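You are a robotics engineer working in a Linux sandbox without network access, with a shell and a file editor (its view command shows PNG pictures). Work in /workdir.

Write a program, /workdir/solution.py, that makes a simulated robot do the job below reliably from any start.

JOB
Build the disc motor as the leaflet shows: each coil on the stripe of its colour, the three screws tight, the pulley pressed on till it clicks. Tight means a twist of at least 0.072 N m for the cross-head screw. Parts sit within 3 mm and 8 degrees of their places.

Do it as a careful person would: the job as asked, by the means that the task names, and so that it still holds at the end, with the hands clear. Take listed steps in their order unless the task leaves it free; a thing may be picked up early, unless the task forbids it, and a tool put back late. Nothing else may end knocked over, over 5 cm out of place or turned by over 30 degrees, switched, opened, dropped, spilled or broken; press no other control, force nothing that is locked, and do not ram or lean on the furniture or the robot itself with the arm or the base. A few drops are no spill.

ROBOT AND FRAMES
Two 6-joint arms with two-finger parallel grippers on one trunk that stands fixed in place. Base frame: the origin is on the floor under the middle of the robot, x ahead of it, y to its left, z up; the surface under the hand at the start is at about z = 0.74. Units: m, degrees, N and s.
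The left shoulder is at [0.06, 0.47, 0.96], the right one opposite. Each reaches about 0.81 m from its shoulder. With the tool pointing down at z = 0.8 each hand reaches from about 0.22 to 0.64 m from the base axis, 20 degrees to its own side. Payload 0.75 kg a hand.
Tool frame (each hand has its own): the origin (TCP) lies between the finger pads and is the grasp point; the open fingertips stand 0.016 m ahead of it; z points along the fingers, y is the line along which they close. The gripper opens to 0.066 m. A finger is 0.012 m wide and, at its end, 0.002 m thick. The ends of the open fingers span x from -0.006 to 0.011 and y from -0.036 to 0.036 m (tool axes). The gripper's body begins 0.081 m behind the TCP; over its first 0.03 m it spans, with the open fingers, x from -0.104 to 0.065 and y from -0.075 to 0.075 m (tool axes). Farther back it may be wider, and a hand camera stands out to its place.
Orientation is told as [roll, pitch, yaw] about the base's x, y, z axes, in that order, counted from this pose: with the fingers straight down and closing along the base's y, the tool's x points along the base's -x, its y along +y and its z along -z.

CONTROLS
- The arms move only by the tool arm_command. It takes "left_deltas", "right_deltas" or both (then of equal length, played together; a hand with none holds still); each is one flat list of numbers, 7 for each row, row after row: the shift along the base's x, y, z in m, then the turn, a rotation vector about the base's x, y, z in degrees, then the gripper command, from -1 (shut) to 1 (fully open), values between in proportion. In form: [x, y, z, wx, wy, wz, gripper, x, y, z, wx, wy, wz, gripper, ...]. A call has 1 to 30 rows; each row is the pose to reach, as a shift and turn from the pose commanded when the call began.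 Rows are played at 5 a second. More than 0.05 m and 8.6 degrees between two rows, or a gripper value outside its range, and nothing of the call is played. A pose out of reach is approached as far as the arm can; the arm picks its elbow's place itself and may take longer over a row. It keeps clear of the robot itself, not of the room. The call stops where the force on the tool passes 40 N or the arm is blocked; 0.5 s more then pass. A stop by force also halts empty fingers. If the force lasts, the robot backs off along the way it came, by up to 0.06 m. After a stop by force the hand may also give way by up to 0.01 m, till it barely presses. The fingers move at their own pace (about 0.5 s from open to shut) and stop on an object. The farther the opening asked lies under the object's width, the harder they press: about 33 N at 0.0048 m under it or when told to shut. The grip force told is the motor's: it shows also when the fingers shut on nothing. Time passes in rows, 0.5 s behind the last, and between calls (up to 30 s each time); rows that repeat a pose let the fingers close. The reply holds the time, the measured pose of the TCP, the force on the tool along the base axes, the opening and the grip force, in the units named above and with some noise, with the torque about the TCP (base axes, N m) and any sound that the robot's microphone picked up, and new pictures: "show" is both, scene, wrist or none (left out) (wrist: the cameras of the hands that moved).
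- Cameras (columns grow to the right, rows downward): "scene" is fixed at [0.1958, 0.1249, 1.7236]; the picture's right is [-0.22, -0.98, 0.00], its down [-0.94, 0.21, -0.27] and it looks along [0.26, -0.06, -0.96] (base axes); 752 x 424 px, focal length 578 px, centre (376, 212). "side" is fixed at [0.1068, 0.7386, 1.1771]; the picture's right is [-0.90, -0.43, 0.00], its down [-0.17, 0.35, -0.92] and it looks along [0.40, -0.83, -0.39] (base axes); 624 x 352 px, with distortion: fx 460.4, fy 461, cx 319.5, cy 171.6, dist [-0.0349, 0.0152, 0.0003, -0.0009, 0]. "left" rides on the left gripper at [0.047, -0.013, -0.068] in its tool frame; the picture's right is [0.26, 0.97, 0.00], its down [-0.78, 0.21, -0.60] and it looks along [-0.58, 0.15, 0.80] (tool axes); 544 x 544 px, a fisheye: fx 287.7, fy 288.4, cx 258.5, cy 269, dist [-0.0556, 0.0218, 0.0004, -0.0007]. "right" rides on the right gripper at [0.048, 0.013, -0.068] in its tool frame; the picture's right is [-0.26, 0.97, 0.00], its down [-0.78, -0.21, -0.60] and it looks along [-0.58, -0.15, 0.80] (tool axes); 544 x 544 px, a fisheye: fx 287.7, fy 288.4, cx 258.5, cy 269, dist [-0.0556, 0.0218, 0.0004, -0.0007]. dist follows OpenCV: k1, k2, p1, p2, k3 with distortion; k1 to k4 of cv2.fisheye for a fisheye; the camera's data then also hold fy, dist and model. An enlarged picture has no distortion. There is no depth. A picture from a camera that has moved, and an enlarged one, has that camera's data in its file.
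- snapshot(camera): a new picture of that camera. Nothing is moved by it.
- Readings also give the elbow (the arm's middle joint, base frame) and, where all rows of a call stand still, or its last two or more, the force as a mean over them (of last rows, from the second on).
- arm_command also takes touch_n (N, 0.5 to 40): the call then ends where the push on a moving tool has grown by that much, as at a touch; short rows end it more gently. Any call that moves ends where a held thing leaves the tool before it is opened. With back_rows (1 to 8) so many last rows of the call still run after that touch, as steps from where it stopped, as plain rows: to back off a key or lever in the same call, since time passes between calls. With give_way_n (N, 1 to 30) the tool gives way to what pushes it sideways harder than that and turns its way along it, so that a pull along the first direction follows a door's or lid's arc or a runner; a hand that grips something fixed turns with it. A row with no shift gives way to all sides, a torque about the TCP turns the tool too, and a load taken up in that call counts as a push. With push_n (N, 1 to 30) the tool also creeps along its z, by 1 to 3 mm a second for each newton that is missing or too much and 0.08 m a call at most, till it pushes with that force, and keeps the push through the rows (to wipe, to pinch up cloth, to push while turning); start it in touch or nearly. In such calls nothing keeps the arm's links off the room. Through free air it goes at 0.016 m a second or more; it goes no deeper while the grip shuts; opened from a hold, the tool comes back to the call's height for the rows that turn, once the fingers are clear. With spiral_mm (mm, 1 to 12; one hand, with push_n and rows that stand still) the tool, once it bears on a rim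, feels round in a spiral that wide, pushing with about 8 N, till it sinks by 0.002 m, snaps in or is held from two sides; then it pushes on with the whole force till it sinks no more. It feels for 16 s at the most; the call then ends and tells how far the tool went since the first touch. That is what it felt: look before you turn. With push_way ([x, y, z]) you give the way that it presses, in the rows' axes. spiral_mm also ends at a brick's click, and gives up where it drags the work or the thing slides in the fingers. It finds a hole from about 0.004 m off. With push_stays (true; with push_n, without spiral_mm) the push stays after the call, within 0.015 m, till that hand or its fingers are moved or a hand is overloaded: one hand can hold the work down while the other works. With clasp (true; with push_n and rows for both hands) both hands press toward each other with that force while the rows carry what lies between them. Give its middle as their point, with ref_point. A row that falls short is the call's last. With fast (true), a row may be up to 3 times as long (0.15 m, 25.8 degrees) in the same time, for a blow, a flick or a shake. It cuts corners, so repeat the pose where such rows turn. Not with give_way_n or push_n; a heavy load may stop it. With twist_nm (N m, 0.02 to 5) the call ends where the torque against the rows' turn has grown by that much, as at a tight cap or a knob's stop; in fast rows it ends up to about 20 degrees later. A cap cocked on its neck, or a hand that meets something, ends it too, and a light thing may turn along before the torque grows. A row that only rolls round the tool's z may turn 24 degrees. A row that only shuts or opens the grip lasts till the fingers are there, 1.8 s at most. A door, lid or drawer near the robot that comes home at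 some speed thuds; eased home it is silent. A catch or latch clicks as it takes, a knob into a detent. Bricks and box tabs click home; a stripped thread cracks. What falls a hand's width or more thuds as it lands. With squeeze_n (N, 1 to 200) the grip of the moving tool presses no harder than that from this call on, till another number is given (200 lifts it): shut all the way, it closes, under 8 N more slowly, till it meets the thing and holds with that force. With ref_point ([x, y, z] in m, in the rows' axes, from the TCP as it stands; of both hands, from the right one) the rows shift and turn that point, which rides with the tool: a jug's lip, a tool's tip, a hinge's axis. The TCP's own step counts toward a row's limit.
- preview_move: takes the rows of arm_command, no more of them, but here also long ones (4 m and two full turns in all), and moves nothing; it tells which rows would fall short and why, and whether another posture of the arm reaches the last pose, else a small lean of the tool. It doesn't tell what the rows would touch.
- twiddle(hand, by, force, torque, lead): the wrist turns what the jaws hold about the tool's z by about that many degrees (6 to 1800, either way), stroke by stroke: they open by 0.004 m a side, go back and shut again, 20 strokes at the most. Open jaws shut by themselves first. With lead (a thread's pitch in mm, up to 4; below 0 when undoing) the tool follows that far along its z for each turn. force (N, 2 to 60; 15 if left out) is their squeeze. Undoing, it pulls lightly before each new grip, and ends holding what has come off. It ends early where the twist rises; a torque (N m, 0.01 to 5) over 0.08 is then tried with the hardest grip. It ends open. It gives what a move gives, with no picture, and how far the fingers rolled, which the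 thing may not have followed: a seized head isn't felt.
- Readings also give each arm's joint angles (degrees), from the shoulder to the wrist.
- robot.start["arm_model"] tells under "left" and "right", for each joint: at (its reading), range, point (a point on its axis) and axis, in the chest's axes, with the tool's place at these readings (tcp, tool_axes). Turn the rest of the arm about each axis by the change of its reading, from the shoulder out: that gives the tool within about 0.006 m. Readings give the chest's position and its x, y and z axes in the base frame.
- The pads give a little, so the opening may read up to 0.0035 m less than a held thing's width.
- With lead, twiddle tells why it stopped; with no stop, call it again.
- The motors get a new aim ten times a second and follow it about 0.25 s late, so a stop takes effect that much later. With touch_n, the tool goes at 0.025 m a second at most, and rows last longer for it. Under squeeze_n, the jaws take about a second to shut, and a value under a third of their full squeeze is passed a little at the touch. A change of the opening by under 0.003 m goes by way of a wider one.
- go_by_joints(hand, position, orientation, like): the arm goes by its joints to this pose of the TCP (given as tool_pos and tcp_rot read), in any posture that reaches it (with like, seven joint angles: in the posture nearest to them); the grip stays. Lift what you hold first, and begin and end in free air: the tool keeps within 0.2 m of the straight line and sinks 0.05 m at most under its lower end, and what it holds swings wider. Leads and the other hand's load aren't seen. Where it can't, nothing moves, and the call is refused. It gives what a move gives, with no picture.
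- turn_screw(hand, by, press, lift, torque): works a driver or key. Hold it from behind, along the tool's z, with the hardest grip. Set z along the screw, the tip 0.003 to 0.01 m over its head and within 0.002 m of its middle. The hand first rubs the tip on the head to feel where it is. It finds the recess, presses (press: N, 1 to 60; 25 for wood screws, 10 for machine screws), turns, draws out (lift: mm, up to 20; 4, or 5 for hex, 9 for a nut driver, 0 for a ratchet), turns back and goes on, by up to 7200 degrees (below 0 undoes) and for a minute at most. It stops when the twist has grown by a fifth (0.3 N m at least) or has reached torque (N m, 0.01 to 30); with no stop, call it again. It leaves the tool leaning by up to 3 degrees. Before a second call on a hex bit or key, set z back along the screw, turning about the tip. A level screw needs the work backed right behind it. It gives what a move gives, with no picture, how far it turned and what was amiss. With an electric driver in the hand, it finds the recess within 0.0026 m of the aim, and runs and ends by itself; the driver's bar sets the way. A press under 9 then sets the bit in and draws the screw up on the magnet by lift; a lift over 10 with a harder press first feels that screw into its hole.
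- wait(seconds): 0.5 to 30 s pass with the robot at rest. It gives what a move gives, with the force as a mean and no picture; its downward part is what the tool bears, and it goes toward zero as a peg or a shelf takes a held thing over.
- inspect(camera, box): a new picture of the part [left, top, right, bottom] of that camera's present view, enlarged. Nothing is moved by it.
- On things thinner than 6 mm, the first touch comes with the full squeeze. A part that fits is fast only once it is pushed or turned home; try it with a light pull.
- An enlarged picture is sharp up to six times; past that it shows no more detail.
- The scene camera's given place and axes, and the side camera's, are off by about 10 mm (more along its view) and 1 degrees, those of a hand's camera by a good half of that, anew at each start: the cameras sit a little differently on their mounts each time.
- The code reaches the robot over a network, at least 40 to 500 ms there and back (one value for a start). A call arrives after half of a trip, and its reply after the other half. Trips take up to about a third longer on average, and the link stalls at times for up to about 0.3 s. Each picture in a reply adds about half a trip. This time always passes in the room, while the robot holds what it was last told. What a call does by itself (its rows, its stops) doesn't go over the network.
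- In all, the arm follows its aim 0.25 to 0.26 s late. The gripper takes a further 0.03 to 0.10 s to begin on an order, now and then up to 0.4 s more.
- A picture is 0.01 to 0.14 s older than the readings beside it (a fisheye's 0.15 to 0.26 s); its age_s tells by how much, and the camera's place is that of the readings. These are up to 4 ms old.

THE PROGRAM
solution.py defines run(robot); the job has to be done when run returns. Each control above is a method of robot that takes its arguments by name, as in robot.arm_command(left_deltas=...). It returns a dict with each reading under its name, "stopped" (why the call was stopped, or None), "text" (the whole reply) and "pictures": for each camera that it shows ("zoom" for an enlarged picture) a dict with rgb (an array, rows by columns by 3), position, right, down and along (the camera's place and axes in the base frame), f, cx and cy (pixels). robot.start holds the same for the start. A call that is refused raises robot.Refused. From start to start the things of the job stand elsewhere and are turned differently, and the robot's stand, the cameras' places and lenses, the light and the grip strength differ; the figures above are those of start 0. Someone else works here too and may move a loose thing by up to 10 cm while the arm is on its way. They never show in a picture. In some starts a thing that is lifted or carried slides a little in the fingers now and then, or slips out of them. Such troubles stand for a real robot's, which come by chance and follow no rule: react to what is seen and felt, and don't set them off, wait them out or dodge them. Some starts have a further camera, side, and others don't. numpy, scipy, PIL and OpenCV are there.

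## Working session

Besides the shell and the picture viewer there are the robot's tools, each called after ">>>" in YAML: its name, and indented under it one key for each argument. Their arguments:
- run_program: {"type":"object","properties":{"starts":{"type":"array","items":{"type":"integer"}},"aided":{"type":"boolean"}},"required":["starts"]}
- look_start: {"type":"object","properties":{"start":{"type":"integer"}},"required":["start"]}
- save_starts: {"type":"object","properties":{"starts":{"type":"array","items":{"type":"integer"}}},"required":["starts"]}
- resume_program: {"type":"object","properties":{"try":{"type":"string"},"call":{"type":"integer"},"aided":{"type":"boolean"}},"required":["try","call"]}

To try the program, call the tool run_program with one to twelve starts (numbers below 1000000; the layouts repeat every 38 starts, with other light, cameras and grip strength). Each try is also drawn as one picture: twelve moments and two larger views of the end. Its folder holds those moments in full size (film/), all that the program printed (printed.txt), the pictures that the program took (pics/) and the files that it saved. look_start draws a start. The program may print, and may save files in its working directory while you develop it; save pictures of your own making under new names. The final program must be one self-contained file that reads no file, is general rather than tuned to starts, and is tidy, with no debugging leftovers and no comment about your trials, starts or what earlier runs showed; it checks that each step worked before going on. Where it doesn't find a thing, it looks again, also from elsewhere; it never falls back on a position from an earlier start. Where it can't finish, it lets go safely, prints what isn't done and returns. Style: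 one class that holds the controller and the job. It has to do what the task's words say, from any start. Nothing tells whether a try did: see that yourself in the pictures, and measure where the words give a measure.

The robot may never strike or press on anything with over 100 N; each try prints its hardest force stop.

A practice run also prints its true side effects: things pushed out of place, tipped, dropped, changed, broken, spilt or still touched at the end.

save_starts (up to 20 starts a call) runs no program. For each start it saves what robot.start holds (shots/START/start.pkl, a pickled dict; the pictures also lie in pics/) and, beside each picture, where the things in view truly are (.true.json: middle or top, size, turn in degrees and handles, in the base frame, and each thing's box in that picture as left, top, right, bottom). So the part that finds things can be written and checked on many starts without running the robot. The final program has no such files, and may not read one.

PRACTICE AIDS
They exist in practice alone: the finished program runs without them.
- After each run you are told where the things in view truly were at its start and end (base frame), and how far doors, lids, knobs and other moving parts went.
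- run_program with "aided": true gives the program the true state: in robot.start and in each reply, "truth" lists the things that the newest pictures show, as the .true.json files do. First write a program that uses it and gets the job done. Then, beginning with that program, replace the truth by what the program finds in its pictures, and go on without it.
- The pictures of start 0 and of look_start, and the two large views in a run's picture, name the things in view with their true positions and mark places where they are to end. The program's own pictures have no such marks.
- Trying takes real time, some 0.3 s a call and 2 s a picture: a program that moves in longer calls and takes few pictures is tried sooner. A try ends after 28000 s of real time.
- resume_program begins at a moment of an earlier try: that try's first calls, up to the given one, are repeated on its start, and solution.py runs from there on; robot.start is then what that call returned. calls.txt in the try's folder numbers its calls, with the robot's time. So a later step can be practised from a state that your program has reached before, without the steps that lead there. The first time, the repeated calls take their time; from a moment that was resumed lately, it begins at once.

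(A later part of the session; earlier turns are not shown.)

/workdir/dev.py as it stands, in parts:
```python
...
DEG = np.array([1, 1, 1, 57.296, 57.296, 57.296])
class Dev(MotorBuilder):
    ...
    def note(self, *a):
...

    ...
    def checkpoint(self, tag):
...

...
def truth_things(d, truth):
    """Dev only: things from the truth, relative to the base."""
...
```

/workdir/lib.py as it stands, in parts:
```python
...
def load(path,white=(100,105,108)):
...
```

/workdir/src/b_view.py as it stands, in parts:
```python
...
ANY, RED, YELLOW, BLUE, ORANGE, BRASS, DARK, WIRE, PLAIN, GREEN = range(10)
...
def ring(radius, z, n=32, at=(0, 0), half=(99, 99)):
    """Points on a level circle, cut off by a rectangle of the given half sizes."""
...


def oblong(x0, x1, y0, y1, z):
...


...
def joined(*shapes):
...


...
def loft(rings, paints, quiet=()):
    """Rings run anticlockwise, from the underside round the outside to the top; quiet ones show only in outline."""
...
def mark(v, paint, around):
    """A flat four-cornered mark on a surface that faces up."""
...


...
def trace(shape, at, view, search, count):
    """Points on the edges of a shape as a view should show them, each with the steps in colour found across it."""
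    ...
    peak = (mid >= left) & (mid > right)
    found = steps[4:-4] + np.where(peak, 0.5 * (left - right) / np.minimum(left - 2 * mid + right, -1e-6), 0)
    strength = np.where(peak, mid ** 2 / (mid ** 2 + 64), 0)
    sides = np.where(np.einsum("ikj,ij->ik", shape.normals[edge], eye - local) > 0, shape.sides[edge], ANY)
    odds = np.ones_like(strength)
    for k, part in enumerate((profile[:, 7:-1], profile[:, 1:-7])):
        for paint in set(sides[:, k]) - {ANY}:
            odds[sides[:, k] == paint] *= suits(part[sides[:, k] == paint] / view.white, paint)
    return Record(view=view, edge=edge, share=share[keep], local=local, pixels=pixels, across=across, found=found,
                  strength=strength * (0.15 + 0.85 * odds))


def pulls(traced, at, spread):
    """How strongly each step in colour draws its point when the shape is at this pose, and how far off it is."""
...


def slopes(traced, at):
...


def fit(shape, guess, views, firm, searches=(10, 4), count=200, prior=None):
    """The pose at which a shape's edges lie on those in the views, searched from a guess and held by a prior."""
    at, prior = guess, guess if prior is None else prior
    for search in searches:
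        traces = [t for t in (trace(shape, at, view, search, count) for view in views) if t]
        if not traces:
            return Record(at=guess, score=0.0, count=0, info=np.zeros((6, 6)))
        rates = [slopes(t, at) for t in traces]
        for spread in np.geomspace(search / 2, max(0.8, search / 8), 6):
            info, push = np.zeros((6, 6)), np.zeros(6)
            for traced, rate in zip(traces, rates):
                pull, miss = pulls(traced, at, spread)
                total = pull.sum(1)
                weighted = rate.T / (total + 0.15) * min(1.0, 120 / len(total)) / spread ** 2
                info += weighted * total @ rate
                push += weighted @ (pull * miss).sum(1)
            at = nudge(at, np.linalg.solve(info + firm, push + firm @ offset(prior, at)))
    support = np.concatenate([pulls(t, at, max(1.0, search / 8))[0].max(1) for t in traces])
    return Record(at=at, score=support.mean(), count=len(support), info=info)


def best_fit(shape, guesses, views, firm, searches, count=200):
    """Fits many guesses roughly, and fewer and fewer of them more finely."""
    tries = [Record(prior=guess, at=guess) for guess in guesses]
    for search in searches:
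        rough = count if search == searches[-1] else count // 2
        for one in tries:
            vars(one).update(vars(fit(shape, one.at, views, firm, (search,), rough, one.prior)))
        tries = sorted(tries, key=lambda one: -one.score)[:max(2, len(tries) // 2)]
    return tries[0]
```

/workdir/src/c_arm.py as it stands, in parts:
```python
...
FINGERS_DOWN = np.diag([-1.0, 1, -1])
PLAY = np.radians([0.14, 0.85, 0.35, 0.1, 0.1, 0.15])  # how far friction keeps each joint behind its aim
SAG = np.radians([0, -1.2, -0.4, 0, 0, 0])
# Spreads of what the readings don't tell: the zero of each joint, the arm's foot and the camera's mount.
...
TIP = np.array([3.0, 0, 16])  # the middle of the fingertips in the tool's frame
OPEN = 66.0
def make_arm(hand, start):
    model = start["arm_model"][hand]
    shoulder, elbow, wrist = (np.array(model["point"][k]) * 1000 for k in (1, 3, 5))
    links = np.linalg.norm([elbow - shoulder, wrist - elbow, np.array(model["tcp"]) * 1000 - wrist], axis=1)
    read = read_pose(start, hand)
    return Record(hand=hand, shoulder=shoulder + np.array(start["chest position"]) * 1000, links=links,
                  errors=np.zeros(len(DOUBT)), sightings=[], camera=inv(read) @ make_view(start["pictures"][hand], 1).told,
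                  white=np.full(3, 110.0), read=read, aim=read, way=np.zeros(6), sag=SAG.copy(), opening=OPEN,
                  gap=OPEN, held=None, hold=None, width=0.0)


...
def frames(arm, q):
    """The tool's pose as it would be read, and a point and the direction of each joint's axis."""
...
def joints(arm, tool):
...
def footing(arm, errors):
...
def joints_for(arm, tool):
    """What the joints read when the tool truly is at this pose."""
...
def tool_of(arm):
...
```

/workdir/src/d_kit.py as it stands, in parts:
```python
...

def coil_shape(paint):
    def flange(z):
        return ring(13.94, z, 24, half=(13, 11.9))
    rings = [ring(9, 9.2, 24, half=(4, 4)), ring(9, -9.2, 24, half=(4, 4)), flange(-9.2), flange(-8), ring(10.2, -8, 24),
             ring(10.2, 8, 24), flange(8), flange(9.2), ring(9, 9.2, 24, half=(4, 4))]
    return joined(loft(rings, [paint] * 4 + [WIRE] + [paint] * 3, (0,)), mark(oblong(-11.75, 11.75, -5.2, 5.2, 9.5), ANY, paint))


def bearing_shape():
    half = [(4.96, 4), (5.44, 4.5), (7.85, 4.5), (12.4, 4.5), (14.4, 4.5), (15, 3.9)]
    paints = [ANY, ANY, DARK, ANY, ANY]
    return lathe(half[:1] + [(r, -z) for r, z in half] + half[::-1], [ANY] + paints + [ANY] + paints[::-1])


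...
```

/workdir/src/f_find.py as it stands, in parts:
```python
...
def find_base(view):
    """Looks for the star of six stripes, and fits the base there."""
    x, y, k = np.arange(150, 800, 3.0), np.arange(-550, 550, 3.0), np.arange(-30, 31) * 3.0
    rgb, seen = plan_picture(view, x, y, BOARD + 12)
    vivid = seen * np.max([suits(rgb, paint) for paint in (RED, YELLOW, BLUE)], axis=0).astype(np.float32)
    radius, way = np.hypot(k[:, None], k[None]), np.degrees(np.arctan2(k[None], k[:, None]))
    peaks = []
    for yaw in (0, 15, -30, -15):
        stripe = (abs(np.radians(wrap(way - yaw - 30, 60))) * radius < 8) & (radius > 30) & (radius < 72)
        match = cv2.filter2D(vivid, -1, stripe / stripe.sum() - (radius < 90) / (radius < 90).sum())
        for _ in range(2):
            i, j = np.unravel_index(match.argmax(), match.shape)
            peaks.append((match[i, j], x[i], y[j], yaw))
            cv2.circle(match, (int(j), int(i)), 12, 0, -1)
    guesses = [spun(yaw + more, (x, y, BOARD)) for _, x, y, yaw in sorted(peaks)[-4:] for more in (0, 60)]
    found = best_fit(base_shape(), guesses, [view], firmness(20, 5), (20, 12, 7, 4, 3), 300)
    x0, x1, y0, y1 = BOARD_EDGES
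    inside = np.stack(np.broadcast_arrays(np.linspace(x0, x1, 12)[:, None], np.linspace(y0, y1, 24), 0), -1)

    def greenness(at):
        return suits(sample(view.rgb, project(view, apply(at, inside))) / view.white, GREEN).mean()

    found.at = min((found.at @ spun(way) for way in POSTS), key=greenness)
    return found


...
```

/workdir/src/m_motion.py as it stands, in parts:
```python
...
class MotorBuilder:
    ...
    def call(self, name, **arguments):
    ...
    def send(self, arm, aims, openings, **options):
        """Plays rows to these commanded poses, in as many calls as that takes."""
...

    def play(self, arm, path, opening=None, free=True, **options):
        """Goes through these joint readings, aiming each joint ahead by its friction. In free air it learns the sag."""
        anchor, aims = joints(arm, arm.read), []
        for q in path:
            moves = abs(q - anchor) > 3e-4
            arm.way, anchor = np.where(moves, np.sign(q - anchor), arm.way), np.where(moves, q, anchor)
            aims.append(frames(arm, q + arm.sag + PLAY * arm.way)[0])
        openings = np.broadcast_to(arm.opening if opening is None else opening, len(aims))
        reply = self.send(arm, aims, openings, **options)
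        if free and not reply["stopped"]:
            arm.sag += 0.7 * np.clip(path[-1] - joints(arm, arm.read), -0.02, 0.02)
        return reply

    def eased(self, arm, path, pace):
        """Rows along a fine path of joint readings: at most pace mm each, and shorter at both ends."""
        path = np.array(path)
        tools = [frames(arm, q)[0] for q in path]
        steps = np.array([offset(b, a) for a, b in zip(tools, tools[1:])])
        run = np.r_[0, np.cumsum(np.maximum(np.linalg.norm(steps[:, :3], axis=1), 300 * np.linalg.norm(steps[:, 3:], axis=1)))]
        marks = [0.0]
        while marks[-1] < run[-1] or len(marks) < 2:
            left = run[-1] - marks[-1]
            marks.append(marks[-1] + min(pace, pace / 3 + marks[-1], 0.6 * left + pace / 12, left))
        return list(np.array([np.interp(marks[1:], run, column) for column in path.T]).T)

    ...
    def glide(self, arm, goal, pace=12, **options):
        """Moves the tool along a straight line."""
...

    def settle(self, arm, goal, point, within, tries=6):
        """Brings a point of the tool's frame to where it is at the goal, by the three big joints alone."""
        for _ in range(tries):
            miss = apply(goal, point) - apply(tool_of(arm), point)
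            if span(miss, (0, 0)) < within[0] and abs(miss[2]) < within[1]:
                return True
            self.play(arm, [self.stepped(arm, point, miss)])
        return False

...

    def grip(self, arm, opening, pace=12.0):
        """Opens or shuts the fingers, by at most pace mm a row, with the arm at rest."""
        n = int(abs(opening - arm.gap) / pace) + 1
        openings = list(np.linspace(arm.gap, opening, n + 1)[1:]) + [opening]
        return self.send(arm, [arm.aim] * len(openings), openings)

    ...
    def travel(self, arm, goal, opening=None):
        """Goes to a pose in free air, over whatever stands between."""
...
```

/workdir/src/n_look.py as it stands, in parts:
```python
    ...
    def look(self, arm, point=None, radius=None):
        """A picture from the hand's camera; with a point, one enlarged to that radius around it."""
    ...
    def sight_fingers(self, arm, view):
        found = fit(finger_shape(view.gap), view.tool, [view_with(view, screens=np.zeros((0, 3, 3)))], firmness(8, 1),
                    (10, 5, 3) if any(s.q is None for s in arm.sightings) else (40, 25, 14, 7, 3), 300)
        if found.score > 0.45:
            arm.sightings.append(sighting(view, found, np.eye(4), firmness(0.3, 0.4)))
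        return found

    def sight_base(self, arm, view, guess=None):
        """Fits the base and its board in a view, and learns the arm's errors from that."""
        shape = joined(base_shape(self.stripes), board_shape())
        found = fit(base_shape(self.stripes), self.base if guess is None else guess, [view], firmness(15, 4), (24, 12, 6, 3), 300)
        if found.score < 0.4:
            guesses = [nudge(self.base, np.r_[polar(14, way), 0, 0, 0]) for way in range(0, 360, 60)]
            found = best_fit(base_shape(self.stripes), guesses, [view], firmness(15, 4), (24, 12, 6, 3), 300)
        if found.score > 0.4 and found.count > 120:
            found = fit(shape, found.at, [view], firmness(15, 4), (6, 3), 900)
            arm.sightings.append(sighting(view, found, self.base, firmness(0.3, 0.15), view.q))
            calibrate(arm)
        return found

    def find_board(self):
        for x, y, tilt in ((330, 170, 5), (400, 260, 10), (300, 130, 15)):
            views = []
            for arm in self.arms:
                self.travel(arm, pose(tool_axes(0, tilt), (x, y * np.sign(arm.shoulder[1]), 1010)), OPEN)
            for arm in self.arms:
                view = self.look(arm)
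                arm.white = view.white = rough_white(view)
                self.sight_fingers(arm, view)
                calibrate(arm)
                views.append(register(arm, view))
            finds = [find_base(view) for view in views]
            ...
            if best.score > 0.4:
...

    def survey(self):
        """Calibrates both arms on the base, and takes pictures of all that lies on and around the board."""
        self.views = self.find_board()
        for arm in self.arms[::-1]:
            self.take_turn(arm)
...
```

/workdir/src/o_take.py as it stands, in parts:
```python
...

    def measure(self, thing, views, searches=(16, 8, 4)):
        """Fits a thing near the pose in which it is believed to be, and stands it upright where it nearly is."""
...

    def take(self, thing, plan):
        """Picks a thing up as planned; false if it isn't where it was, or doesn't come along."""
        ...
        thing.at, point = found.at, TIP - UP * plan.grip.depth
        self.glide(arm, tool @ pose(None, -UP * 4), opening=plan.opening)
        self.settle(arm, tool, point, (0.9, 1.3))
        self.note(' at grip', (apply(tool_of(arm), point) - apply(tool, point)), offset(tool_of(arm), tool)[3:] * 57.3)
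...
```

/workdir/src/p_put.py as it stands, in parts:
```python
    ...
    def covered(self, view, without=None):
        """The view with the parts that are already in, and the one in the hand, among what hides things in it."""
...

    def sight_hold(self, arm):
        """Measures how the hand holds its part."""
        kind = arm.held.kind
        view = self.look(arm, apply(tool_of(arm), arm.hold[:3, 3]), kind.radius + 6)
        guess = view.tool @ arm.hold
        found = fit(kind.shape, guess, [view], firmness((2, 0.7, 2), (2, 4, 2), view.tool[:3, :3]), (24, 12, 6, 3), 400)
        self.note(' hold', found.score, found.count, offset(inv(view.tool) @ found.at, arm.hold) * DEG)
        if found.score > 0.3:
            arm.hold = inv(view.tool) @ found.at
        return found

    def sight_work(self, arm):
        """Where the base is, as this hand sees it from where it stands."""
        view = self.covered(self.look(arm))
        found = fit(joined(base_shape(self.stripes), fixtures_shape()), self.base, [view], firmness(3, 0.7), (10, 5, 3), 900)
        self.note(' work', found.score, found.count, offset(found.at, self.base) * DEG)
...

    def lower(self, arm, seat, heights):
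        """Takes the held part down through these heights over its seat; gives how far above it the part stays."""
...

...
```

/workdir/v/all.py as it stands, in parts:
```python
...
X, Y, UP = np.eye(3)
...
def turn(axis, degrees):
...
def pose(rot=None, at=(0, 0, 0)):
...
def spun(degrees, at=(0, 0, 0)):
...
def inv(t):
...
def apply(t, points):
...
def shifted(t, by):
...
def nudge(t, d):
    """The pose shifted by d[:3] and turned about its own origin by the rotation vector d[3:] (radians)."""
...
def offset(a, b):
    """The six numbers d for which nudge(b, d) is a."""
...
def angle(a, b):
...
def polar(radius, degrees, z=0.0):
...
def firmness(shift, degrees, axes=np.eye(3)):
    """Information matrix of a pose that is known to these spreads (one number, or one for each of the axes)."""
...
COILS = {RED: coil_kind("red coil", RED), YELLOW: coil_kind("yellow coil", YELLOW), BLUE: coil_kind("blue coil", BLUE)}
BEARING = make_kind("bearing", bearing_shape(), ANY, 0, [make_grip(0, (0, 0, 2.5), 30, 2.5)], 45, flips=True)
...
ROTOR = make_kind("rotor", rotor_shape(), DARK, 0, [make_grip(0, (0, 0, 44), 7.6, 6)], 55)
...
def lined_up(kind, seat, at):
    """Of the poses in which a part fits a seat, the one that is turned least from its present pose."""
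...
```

View /workdir/v/a.png

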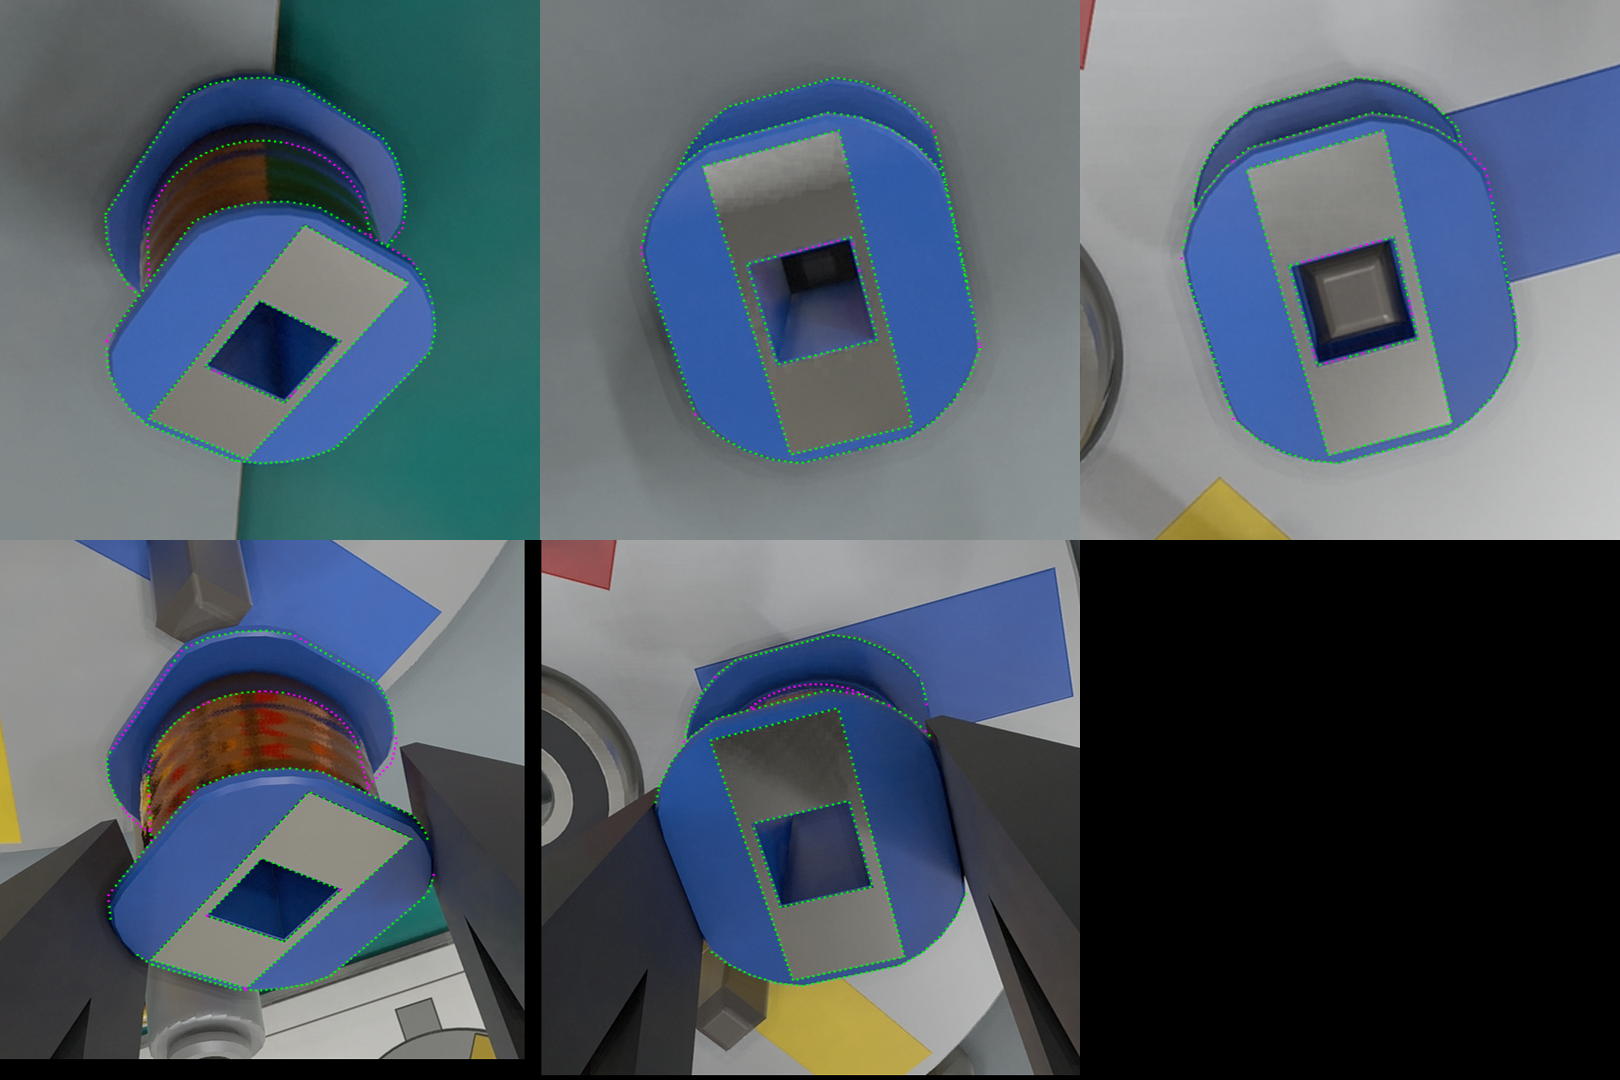

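```bash
cd /workdir && python3 - <<'E'
import re
def sub(path,old,new,count=1):
    s=open(path).read(); assert old in s,(path,old); open(path,'w').write(s.replace(old,new))
def between(path,a,b,new):
    s=open(path).read(); i=s.index(a); j=s.index(b,i) if b else len(s); open(path,'w').write(s[:i]+new+s[j:])
open('/workdir/ed.py','w').write('''def sub(path,old,new):
    path='/workdir/'+path; s=open(path).read(); assert old in s,(path,old); open(path,'w').write(s.replace(old,new))
def between(path,a,b,new):
    path='/workdir/'+path; s=open(path).read(); i=s.index(a); j=s.index(b,i) if b else len(s); open(path,'w').write(s[:i]+new+s[j:])
''')
between('src/d_kit.py','def coil_shape','def bearing_shape','''def coil_shape(paint):
    def flange(z, bevel=0.0):
        return ring(13.94 - bevel, z, 24, half=(13 - bevel, 11.93 - bevel))
    bore = [ring(9, z, 24, half=(4.13, 4.13)) for z in (9.28, -9.28)]
    rings = bore + [flange(-9.28, 0.4), flange(-8.88), flange(-8.1), ring(10, -8.1, 24), ring(10, 8.1, 24), flange(8.1),
                    flange(8.88), flange(9.28, 0.4)] + bore[:1]
    strip = mark(oblong(-11.83, 11.83, -5.22, 5.22, 9.43), ANY, paint)
    return joined(loft(rings, [paint] * 5 + [WIRE] + [paint] * 3 + [ANY], (0, 2, 3, 4, 5, 6, 7, 8, 9)), strip)


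''')
between('src/b_view.py','def fit(','def best_fit','''def fit(shape, guess, views, firm, searches, count=200, prior=None):
    """The pose at which a shape's edges lie on those in the views, held by a prior. Searches tells, pass by pass,
    how many mm from the guess they are looked for."""
    at, prior = guess, guess if prior is None else prior
    for search in searches:
        traces = [trace(shape, at, view, int(np.clip(search * view.focal[0] / np.linalg.norm(at[:3, 3] - view.at[:3, 3]), 3, 60)),
                        count) for view in views]
        traces = [t for t in traces if t]
        if not traces:
            return Record(at=guess, score=0.0, count=0, info=np.zeros((6, 6)))
        rates = [slopes(t, at) for t in traces]
        for share in np.geomspace(1 / 2, 1 / 7, 6):
            info, push = np.zeros((6, 6)), np.zeros(6)
            for traced, rate in zip(traces, rates):
                spread = max(0.8, traced.search * share)
                pull, miss = pulls(traced, at, spread)
                total = pull.sum(1)
                weighted = rate.T / (total + 0.15) * min(1.0, 120 / len(total)) / spread ** 2
                info += weighted * total @ rate
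                push += weighted @ (pull * miss).sum(1)
            at = nudge(at, np.linalg.solve(info + firm, push + firm @ offset(prior, at)))
    support = np.concatenate([pulls(t, at, max(1.0, t.search / 7))[0].max(1) for t in traces])
    return Record(at=at, score=support.mean(), count=len(support), info=info)


''')
sub('src/b_view.py',"across=across, found=found,\n                  strength=","across=across, found=found,\n                  search=search, strength=")
sub('src/f_find.py',"(20, 12, 7, 4, 3), 300","(24, 14, 8, 4, 2), 300")
sub('src/n_look.py',"(10, 5, 3) if any(s.q is None for s in arm.sightings) else (40, 25, 14, 7, 3)","(3, 1.5, 0.8) if any(s.q is None for s in arm.sightings) else (12, 7, 4, 2, 0.8)")
sub('src/n_look.py',"(24, 12, 6, 3), 300","(18, 9, 4, 2), 300")
sub('src/n_look.py',"(6, 3), 900","(4, 1.5), 900")
sub('src/c_arm.py',"[0.14, 0.85, 0.35, 0.1, 0.1, 0.15]","[0.12, 1.0, 0.4, 0.2, 0.25, 0.2]")
sub('src/c_arm.py',"[0, -1.2, -0.4, 0, 0, 0]","[0, -1.3, -0.47, 0, -0.05, 0]")
sub('src/c_arm.py',"read=read, aim=read, way=","read=read, aim=None, goal=joints_read, way=")
sub('src/c_arm.py',"aim=None, goal=joints_read, way=","aim=None, goal=None, way=")
between('src/m_motion.py','    def play(','    def eased','''    def take_over(self, arm):
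        """Gives the arm a commanded pose that is known, which the one at the start is not."""
        aim = frames(arm, joints(arm, shifted(arm.read, UP * 10)) + arm.sag)[0]
        self.call("go_by_joints", hand=arm.hand, position=(aim[:3, 3] / 1000).tolist(),
                  orientation=Rotation.from_matrix(aim[:3, :3] @ FINGERS_DOWN).as_euler("xyz", degrees=True).tolist())
        arm.aim, arm.goal = aim, joints(arm, arm.read)

    def play(self, arm, path, opening=None, free=True, **options):
        """Goes through these joint readings, aiming each joint ahead by its friction. In free air it learns the sag."""
        moved, aims = abs(np.array(path) - arm.goal).max(0) > 1e-9, []
        anchor = joints(arm, arm.read)
        for q in path:
            moves = moved & (abs(q - anchor) > 3e-4)
            arm.way, anchor = np.where(moves, np.sign(q - anchor), arm.way), np.where(moves, q, anchor)
            aims.append(frames(arm, q + arm.sag + PLAY * arm.way)[0])
        openings = np.broadcast_to(arm.opening if opening is None else opening, len(aims))
        reply = self.send(arm, aims, openings, **options)
        arm.goal = joints(arm, arm.read) if reply["stopped"] else path[-1]
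        if free:
            arm.sag += 0.5 * moved * np.clip(arm.goal - joints(arm, arm.read), -0.01, 0.01)
        return reply

''')
between('src/m_motion.py','    def settle(','    def grip','''    def rates(self, arm, point):
        """How a point of the tool's frame shifts with each of the three big joints."""
        tool, points, axes = frames(arm, joints(arm, arm.read))
        return footing(arm, arm.errors)[:3, :3] @ np.cross(axes, apply(tool, point) - points).T[:, :3]

    def step(self, arm, turned, **options):
        """Turns the three big joints by so much from where they read; one that gets none keeps its aim."""
        turned = np.r_[turned, 0, 0, 0]
        return self.play(arm, [np.where(turned != 0, joints(arm, arm.read) + turned, arm.goal)], **options)

    def settle(self, arm, point, target, aside, heights, tries=7):
        """Brings a point of the tool's frame to within aside of the arc that the shoulder would take it along to the
        target, between two heights over it."""
        for _ in range(tries):
            rates = self.rates(arm, point)
            turned = np.linalg.solve(rates, target - apply(tool_of(arm), point))
            miss, height = rates[:, ::2] @ turned[::2], -rates[2, 1] * turned[1]
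            miss -= rates[:, 1] * miss[2] / rates[2, 1]
            now = apply(tool_of(arm), point)[2] - target[2]
            if np.linalg.norm(miss) < aside and heights[0] < now < heights[1]:
                return True
            turned[0] *= abs(turned[0]) * np.linalg.norm(rates[:, 0]) > aside / 2
            turned[2] *= abs(turned[2]) * np.linalg.norm(rates[:2, 2]) > aside / 2
            turned[1] = 0 if heights[0] < height < heights[1] else turned[1] + np.mean(heights) / rates[2, 1]
            self.step(arm, turned)
        return False

    def dip(self, arm, point, target, **options):
        """Lowers a point of the tool's frame to the target's height by the shoulder alone."""
        drop = target[2] - apply(tool_of(arm), point)[2]
        self.step(arm, [0, drop / self.rates(arm, point)[2, 1], 0], free=False, **options)
        return apply(tool_of(arm), point) - target

''')
sub('src/n_look.py',"        self.views = self.find_board()\n","        for arm in self.arms:\n            self.take_over(arm)\n        self.views = self.find_board()\n")
sub('src/o_take.py',"searches=(16, 8, 4)","searches=(4, 2, 1)")
sub('src/o_take.py',"""        self.glide(arm, tool @ pose(None, -UP * 4), opening=plan.opening)
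        self.settle(arm, tool, point, (0.9, 1.3))""","""        self.glide(arm, shifted(tool, UP * 0.5), opening=plan.opening)
        self.settle(arm, point, apply(tool, point), 1.0, (-1.6, 1.2))""")
between('src/p_put.py','    def sight_hold','    def sight_work','''    def sight_hold(self, arm):
        """Measures how the hand holds its part."""
        kind = arm.held.kind
        view = self.look(arm, apply(tool_of(arm), arm.hold[:3, 3]), kind.radius + 6)
        pivot = pose(None, TIP - UP * 3)
        guesses = [view.tool @ pivot @ pose(turn(Y, pitch), UP * slid) @ inv(pivot) @ arm.hold
                   for pitch, slid in ((0, 0), (4, 1.5), (-4, 1.5), (4, -1.5), (-4, -1.5), (12, 0), (-12, 0))]
        found = best_fit(kind.shape, guesses, [view], firmness((2, 0.7, 2), (2, 4, 2), view.tool[:3, :3]), (3, 1.6, 0.9), 400)
        self.note(' hold', found.score, found.count, offset(inv(view.tool) @ found.at, arm.hold) * DEG)
        if found.score > 0.3:
            arm.hold = inv(view.tool) @ found.at
        return found

''')
sub('src/p_put.py',"(10, 5, 3), 900","(5, 2.5, 1.2), 900")
between('src/p_put.py','    def lower',None,'''    def enter(self, arm, seat, entry):
        """One try at getting the held part into the mouth of its seat, which lies entry higher."""
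        point = apply(arm.hold, UP * arm.held.kind.foot)
        mouth = apply(seat, UP * (arm.held.kind.foot + entry))
        goal = shifted(seat, UP * (entry + 4)) @ inv(arm.hold)
        if angle(goal[:3, 2], tool_of(arm)[:3, 2]) > 1.2 or angle(goal[:3, 0], tool_of(arm)[:3, 0]) > 1.5 or np.linalg.norm(
                goal[:3, 3] - tool_of(arm)[:3, 3]) > 6:
            self.glide(arm, goal)
        ok = self.settle(arm, point, mouth - UP * 0.5, 0.55, (2, 7))
        self.note(' over', ok, apply(tool_of(arm), point) - mouth, offset(tool_of(arm), goal)[3:] * 57.3)
        depth = min(entry - 1, 2.5)
        for more in (1.5, 4):
            miss = self.dip(arm, point, mouth - UP * (depth + more)) - UP * (depth + more)
            self.note('   dip', miss, np.array(self.reply[arm.hand + '_wrist_force']))
            if miss[2] < -depth:
                return True
        self.glide(arm, shifted(tool_of(arm), UP * 7))
        return False

    def lower(self, arm, seat, until):
        """Takes the held part down till it is so high over its seat or goes no further; gives its height then."""
        point, foot = apply(arm.hold, UP * arm.held.kind.foot), apply(seat, UP * arm.held.kind.foot)
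        height = aim = apply(tool_of(arm), point)[2] - foot[2]
        while height > until and height - aim < 5:
            aim = max(min(aim, height) - 4, aim - 6)
            turned = np.linalg.solve(self.rates(arm, point), foot + UP * max(aim, height - 4) - apply(tool_of(arm), point))
            self.step(arm, turned + (0, min(0, aim - height + 4) / self.rates(arm, point)[2, 1], 0), free=False)
            height = apply(tool_of(arm), point)[2] - foot[2]
            self.note('   low', float(aim), apply(tool_of(arm), point) - foot, np.array(self.reply[arm.hand + '_wrist_force']))
        return height

    def insert(self, arm, plan, entry, until=2.0, host=None):
        thing = arm.held
        kind, local = thing.kind, inv(self.base) @ plan.seat
        seat = lined_up(kind, plan.seat, plan.put @ arm.hold)
        self.travel(arm, shifted(seat, UP * (entry + 14)) @ inv(arm.hold))
        for attempt in range(6):
            self.sight_hold(arm)
            seat = lined_up(kind, (host or self.sight_work)(arm) @ local, tool_of(arm) @ arm.hold)
            if self.enter(arm, seat, entry):
                break
        self.lower(arm, seat, until)
        self.grip(arm, arm.gap + 7, 4)
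        arm.held = None
        self.glide(arm, tool_of(arm) @ pose(None, -UP * 35))
        self.grip(arm, OPEN, 40)
        thing.at, thing.done = seat, True
        view = self.look(arm, seat[:3, 3], kind.radius + 16)
        found = fit(kind.shape, seat, [self.covered(view, thing)], firmness(3, 5), (4, 2, 1), 300)
        thing.at = found.at
        self.note(' after', found.score, found.count, offset(found.at, seat) * DEG)

''')
E
cat > x2.py <<'E'
def do(d, thing, seats, entry, *a):
    c0=time.process_time()
    plan = d.plan(thing, [d.base @ s for s in seats])
    if plan.cost == math.inf: d.note('NO PLAN', thing.kind.name); return
    d.note('PLAN', thing.kind.name, plan.arm.hand, plan.cost, 'tilts', angle(plan.tool[:3,2],-UP), angle(plan.put[:3,2],-UP), np.degrees(joints_for(plan.arm,plan.tool)).round(), np.degrees(joints_for(plan.arm,plan.put)).round(), plan.opening, time.process_time()-c0)
    if d.take(thing, plan): d.insert(plan.arm, plan, entry, *a)
    d.checkpoint(thing.kind.name)

def experiment(d):
    d.survey()
    d.things = truth_things(d, pickle.load(open('/workdir/v/truth0.pkl','rb')))
    d.stripes=(BLUE,RED,YELLOW)*2
    d.checkpoint('survey')
    of=lambda k:[t for t in d.things if t.kind.name==k.name and not t.done]
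    do(d, of(BEARING)[0], [spun(0,(0,0,11.5))], 5)
    for way,paint in [(30,BLUE),(210,BLUE),(330,YELLOW)]:
        do(d, min(of(COILS[paint]),key=lambda t:abs(t.at[1,3]+50)), [spun(way+90,polar(38,way,21.3))], 18.3, 6)
    rotor=of(ROTOR)[0]
    do(d, rotor, [spun(0,(0,0,38))], 9, 0)
E
./mk.sh x2.py
```

```text
(no output)
```

>>> run_program:
  starts: [0]
  aided: true

```text
start 0: the program ran to its end; ended at 287 s after 232 calls; force stops 0; side effects: none; picture: runs/016_start0/film.png
truly, at the start (base frame, m): red coil middle [0.55, 0.313, 0.749], turned 163.0 degrees; yellow coil middle [0.492, 0.144, 0.758], turned -88.0 degrees; blue coil middle [0.392, -0.222, 0.758], turned -176.0 degrees; red coil middle [0.6, 0.035, 0.755], turned -7.0 degrees; yellow coil middle [0.599, -0.107, 0.755], turned 131.0 degrees; blue coil middle [0.311, 0.073, 0.758], turned 60.0 degrees; ball bearing middle [0.415, 0.045, 0.761], turned -90.0 degrees; ball bearing middle [0.355, 0.045, 0.761], turned -90.0 degrees; black magnet rotor middle [0.376, 0.202, 0.791], turned 127.0 degrees; brass spacer sleeve middle [0.506, 0.229, 0.749], turned -176.0 degrees; three-armed end plate middle [0.521, -0.26, 0.768], turned -90.0 degrees; cross-head screw middle [0.416, -0.325, 0.759], turned 27.0 degrees; cross-head screw middle [0.32, -0.211, 0.759], turned 21.0 degrees; cross-head screw middle [0.292, -0.244, 0.75], turned 2.0 degrees; orange pulley middle [0.507, 0.046, 0.757], turned -35.0 degrees; motor kit board middle [0.45, -0.07, 0.766], turned -90.0 degrees
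truly, at the end (base frame, m): red coil middle [0.55, 0.313, 0.749], turned 163.0 degrees; yellow coil middle [0.492, 0.144, 0.758], turned -88.0 degrees; blue coil middle [0.448, -0.089, 0.77], turned -59.0 degrees; red coil middle [0.6, 0.035, 0.755], turned -6.0 degrees; yellow coil middle [0.599, -0.107, 0.755], turned 131.0 degrees; blue coil middle [0.514, -0.05, 0.77], turned -59.0 degrees; ball bearing middle [0.481, -0.07, 0.76], turned -104.0 degrees; ball bearing middle [0.355, 0.045, 0.761], turned -90.0 degrees; black magnet rotor middle [0.481, -0.07, 0.798], turned -121.0 degrees; brass spacer sleeve middle [0.506, 0.229, 0.749], turned -176.0 degrees; three-armed end plate middle [0.521, -0.26, 0.768], turned -90.0 degrees; cross-head screw middle [0.416, -0.325, 0.759], turned 27.0 degrees; cross-head screw middle [0.32, -0.211, 0.759], turned 21.0 degrees; cross-head screw middle [0.292, -0.244, 0.75], turned 2.0 degrees; orange pulley middle [0.507, 0.046, 0.757], turned -35.0 degrees; motor base middle [0.471, -0.07, 0.78], turned -90.0 degrees
real 561 cpu 25
```

```bash
cd /workdir && grep -v thing runs/016_start*/notes.txt
```

```text
36 t65 CHECKPOINT survey
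36 t65 PLAN bearing right 3.92 tilts 14.72 15.0 [ 57. -19.  37.  -6.  57.  28.] [ 45. -31.  60.  -4.  45.  19.] 44 1.85
38 t73 take bearing right 0.76 460 [ 0.24  0.34  0.68  0.33 -0.21  1.75]
39 t75  at grip [-0.39 -0.17 -0.87] [-0.05  0.36  0.24]
42 t80  gap 28.8 28.8 30
44 t83  hold 0.79 563 [-0.75 -0.01 -0.16 -0.1  -0.12  0.22]
45 t83  work 0.71 733 [ 0.33  0.16 -0.14 -0.03 -0.03 -0.09]
47 t86  over True [1.86 1.02 5.85] [ 0.02 -0.51  0.14]
48 t86    dip [1.79 0.18 0.77] [-4.5 -3.7  4.1]
49 t87    dip [2.48 0.6  0.67] [-10.8 -10.    7.7]
51 t88  hold 0.78 564 [ 0.06 -0.1  -0.05  0.09  0.07  0.04]
52 t88  work 0.7 734 [ 0.17  0.22  0.41  0.   -0.05 -0.04]
60 t95  over False [ 0.07 -0.92  3.61] [ 0.1  -0.25 -0.21]
61 t96    dip [ 0.39 -0.59 -0.76] [-10.2  -9.2   2.5]
62 t97    dip [ 0.61  0.2  -1.26] [-12.3 -11.2   7.6]
64 t98  hold 0.8 569 [-0.03 -0.01 -0.04  0.01 -0.02 -0.01]
65 t98  work 0.71 722 [ 0.34  0.51  0.4  -0.01 -0.09 -0.07]
73 t105  over False [ 1.68 -0.81  1.85] [0.2  0.05 0.04]
74 t106    dip [-0.39 -0.94 -1.02] [1.8 2.3 5.7]
75 t107    dip [-0.32 -0.96 -1.21] [-11.5 -10.5   9.3]
77 t108  hold 0.8 566 [0.05 0.03 0.04 0.01 0.02 0.12]
78 t108  work 0.7 673 [ 0.35  0.26  0.29 -0.04 -0.06 -0.06]
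79 t109  over True [1.72 1.5  5.75] [ 0.    0.27 -0.26]
80 t110    dip [ 0.67  0.42 -0.64] [-8.6 -8.4  8.1]
81 t110    dip [ 0.69  0.51 -0.83] [-10.2  -9.4   8.1]
83 t112  hold 0.8 564 [ 0.04  0.08  0.02  0.06 -0.4   0.21]
84 t112  work 0.71 689 [ 0.13  0.54  0.25 -0.01 -0.03 -0.05]
91 t118  over False [ 0.29 -0.94  2.96] [-0.47  0.92  0.01]
92 t118    dip [-0.89 -2.06  0.08] [-5.2 -5.4  9.4]
93 t119    dip [-0.95 -1.84 -0.13] [ 0.2 -0.1  8.4]
95 t120  hold 0.78 565 [-0.03 -0.04 -0.11  0.02  0.29 -0.07]
96 t120  work 0.71 689 [ 0.04  0.66  0.35 -0.01 -0.09 -0.03]
102 t126  over True [1.66 1.36 4.73] [ 0.24 -0.48  0.14]
103 t126    dip [ 0.87  0.35 -0.76] [-5.9 -5.3  5.8]
104 t127    dip [ 0.92  0.46 -0.95] [-11.6 -11.2   9.4]
106 t129    low 5.89 [-1.28  0.24  4.87] [2.6 1.6 3.9]
107 t130    low 0.87 [0.68 0.54 4.25] [-11.7  -9.8   6.5]
108 t131    low -3.13 [0.78 0.64 4.15] [-3.2 -3.6 11. ]
112 t135  after 0.74 464 [ 0.17  0.04  0.32 -0.06  0.1  -0.25]
112 t135 CHECKPOINT bearing
112 t135 PLAN blue coil right 4.28 tilts 20.33 20.0 [ 60. -25.  51.  20.  50. -58.] [ 48. -20.  37. -18.  61.  67.] 41.9 0.28
114 t140 take blue coil right 0.75 291 [ 0.04  0.34  0.89 -0.03  0.07  0.24]
115 t142  at grip [-0.21  0.21 -0.28] [ 0.17 -0.12 -0.7 ]
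118 t147  gap 25.9 25.9 27.9
120 t154  hold 0.67 365 [-2.05 -0.19  0.4  -0.83 -0.58 -4.38]
121 t154  work 0.75 995 [ 0.77 -0.24  0.03 -0.01  0.17 -0.1 ]
129 t162  over False [2.63 1.66 7.97] [ 0.56 -0.2  -0.36]
130 t162    dip [ 0.19  0.11 -1.16] [1.4 2.4 3.4]
131 t163    dip [-0.48 -0.24 -3.24] [-11.9 -14.2   2.7]
132 t164    low 11.06 [ 0.06 -0.   13.22] [-15.3 -15.7   1.9]
133 t165    low 7.06 [0.07 0.78 8.83] [-14.1 -15.    4.5]
134 t166    low 3.06 [0.48 0.92 8.32] [-4.3 -4.2  7.9]
138 t170  after 0.73 286 [0.53 1.2  1.44 0.03 0.13 0.66]
138 t170 CHECKPOINT blue coil
138 t170 PLAN blue coil right 0.43 tilts 5.21 5.0 [ 35. -46.  90.   5.  49.  30.] [ 47. -28.  52.  -4.  66. -70.] 37.8 0.25
140 t174 take blue coil right 0.79 287 [ 0.63  0.68 -0.27 -0.03 -0.16 -0.19]
142 t176  at grip [ 0.48 -0.04  0.5 ] [ 0.08 -0.24 -0.16]
145 t182  gap 23.1 23.1 23.8
147 t188  hold 0.81 355 [ 0.18  0.04 -0.42 -0.26 -0.14  0.08]
148 t188  work 0.72 704 [ 0.76 -0.37  0.13  0.19  0.15  0.25]
150 t191  over True [1.05 1.08 3.51] [ 0.23 -0.06  0.16]
151 t192    dip [ 0.65  0.91 -1.45] [-12.2 -11.9   4.8]
152 t192    dip [ 0.04  0.69 -6.28] [-9.7 -9.3  2.4]
153 t193    low 8.02 [-0.19  0.72  7.23] [-11.2 -10.7   1.5]
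154 t194    low 3.23 [-0.01  0.88  4.16] [-7.3 -6.2  3.6]
158 t198  after 0.6 277 [-0.08  1.22 -0.96  5.15 -1.96  0.54]
158 t198 CHECKPOINT blue coil
158 t198 NO PLAN yellow coil
158 t198 PLAN rotor left 4.9 tilts 34.77 35.0 [-27. -41.  73. -27.  84. 138.] [-53. -23.  39.   6.  42. -14.] 21.6 0.29
161 t210 take rotor left 0.64 403 [ 0.18 -0.14  0.13 -0.31  0.47  0.01]
164 t213  at grip [-0.06 -0.7   0.48] [-0.12 -0.07 -0.08]
167 t227  gap 8.7 8.7 7.6
169 t237  hold 0.74 521 [-1.19  0.42  8.1  -0.36 -3.94  0.24]
170 t237  work 0.62 499 [ 0.83  0.04 -0.1  -0.1  -0.04  0.25]
175 t242  over True [ 1.07 -1.28  5.57] [-0.06 -0.06 -0.2 ]
176 t243    dip [ 1.9  -2.36  0.5 ] [ 2.5 -3.7  4.8]
177 t244    dip [ 1.41 -1.82  0.47] [-12.2  16.5   3.5]
179 t245  hold 0.74 520 [-1.43  0.25  0.53 -0.13 -1.76  0.21]
180 t245  work 0.63 495 [ 0.57 -0.65  0.15 -0.15 -0.04  0.17]
186 t250  over True [ 0.41 -0.8   4.  ] [-0.53 -1.04 -0.06]
187 t251    dip [ 0.37 -0.91  0.38] [-2.8  3.8  0.5]
188 t252    dip [ 1.17 -1.16  0.22] [-9.8 12.6  1.6]
190 t253  hold 0.72 526 [-0.35 -0.13  0.15  0.13 -0.47 -0.14]
191 t253  work 0.65 498 [ 0.89 -0.16 -0.18 -0.15  0.01  0.22]
199 t260  over False [ 3.56 -5.03 11.64] [-0.8  -0.62 -0.1 ]
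200 t261    dip [ 2.25 -2.75  0.79] [-9.4 11.4  2.5]
201 t262    dip [ 1.05 -1.57  0.42] [ 1.1 -0.2  0.6]
203 t263  hold 0.73 523 [-0.55  0.02  0.03  0.   -0.62  0.03]
204 t263  work 0.64 511 [ 1.17 -0.31  0.21 -0.15 -0.01  0.24]
211 t269  over False [-0.01 -1.18  3.9 ] [-0.28 -0.31  0.05]
212 t270    dip [ 1.49 -0.47  0.63] [-3.3  3.4  1.9]
213 t271    dip [1.9  0.04 0.11] [-10.9  14.7  -1.5]
215 t272  hold 0.73 523 [ 0.01 -0.03 -0.07 -0.03  0.08  0.02]
216 t272  work 0.65 500 [ 1.06  0.03 -0.1  -0.11  0.01  0.29]
224 t279  over False [-1.26  2.05  1.25] [0.26 0.33 0.36]
225 t280    dip [ 0.65 -1.33  2.71] [-10.7  12.9   0.1]
226 t281    dip [-0.45  0.42 -7.58] [-15.8  18.7   1.1]
227 t282    low -2.58 [ 2.55 -2.96  1.49] [-15.6  19.9   2.5]
228 t282    low -6.58 [ 3.25 -3.7   1.42] [ 2.  -1.9  6.8]
232 t287  after 0.76 399 [-0.01  0.35  0.26 -0.01 -0.33  0.05]
232 t287 CHECKPOINT rotor
```

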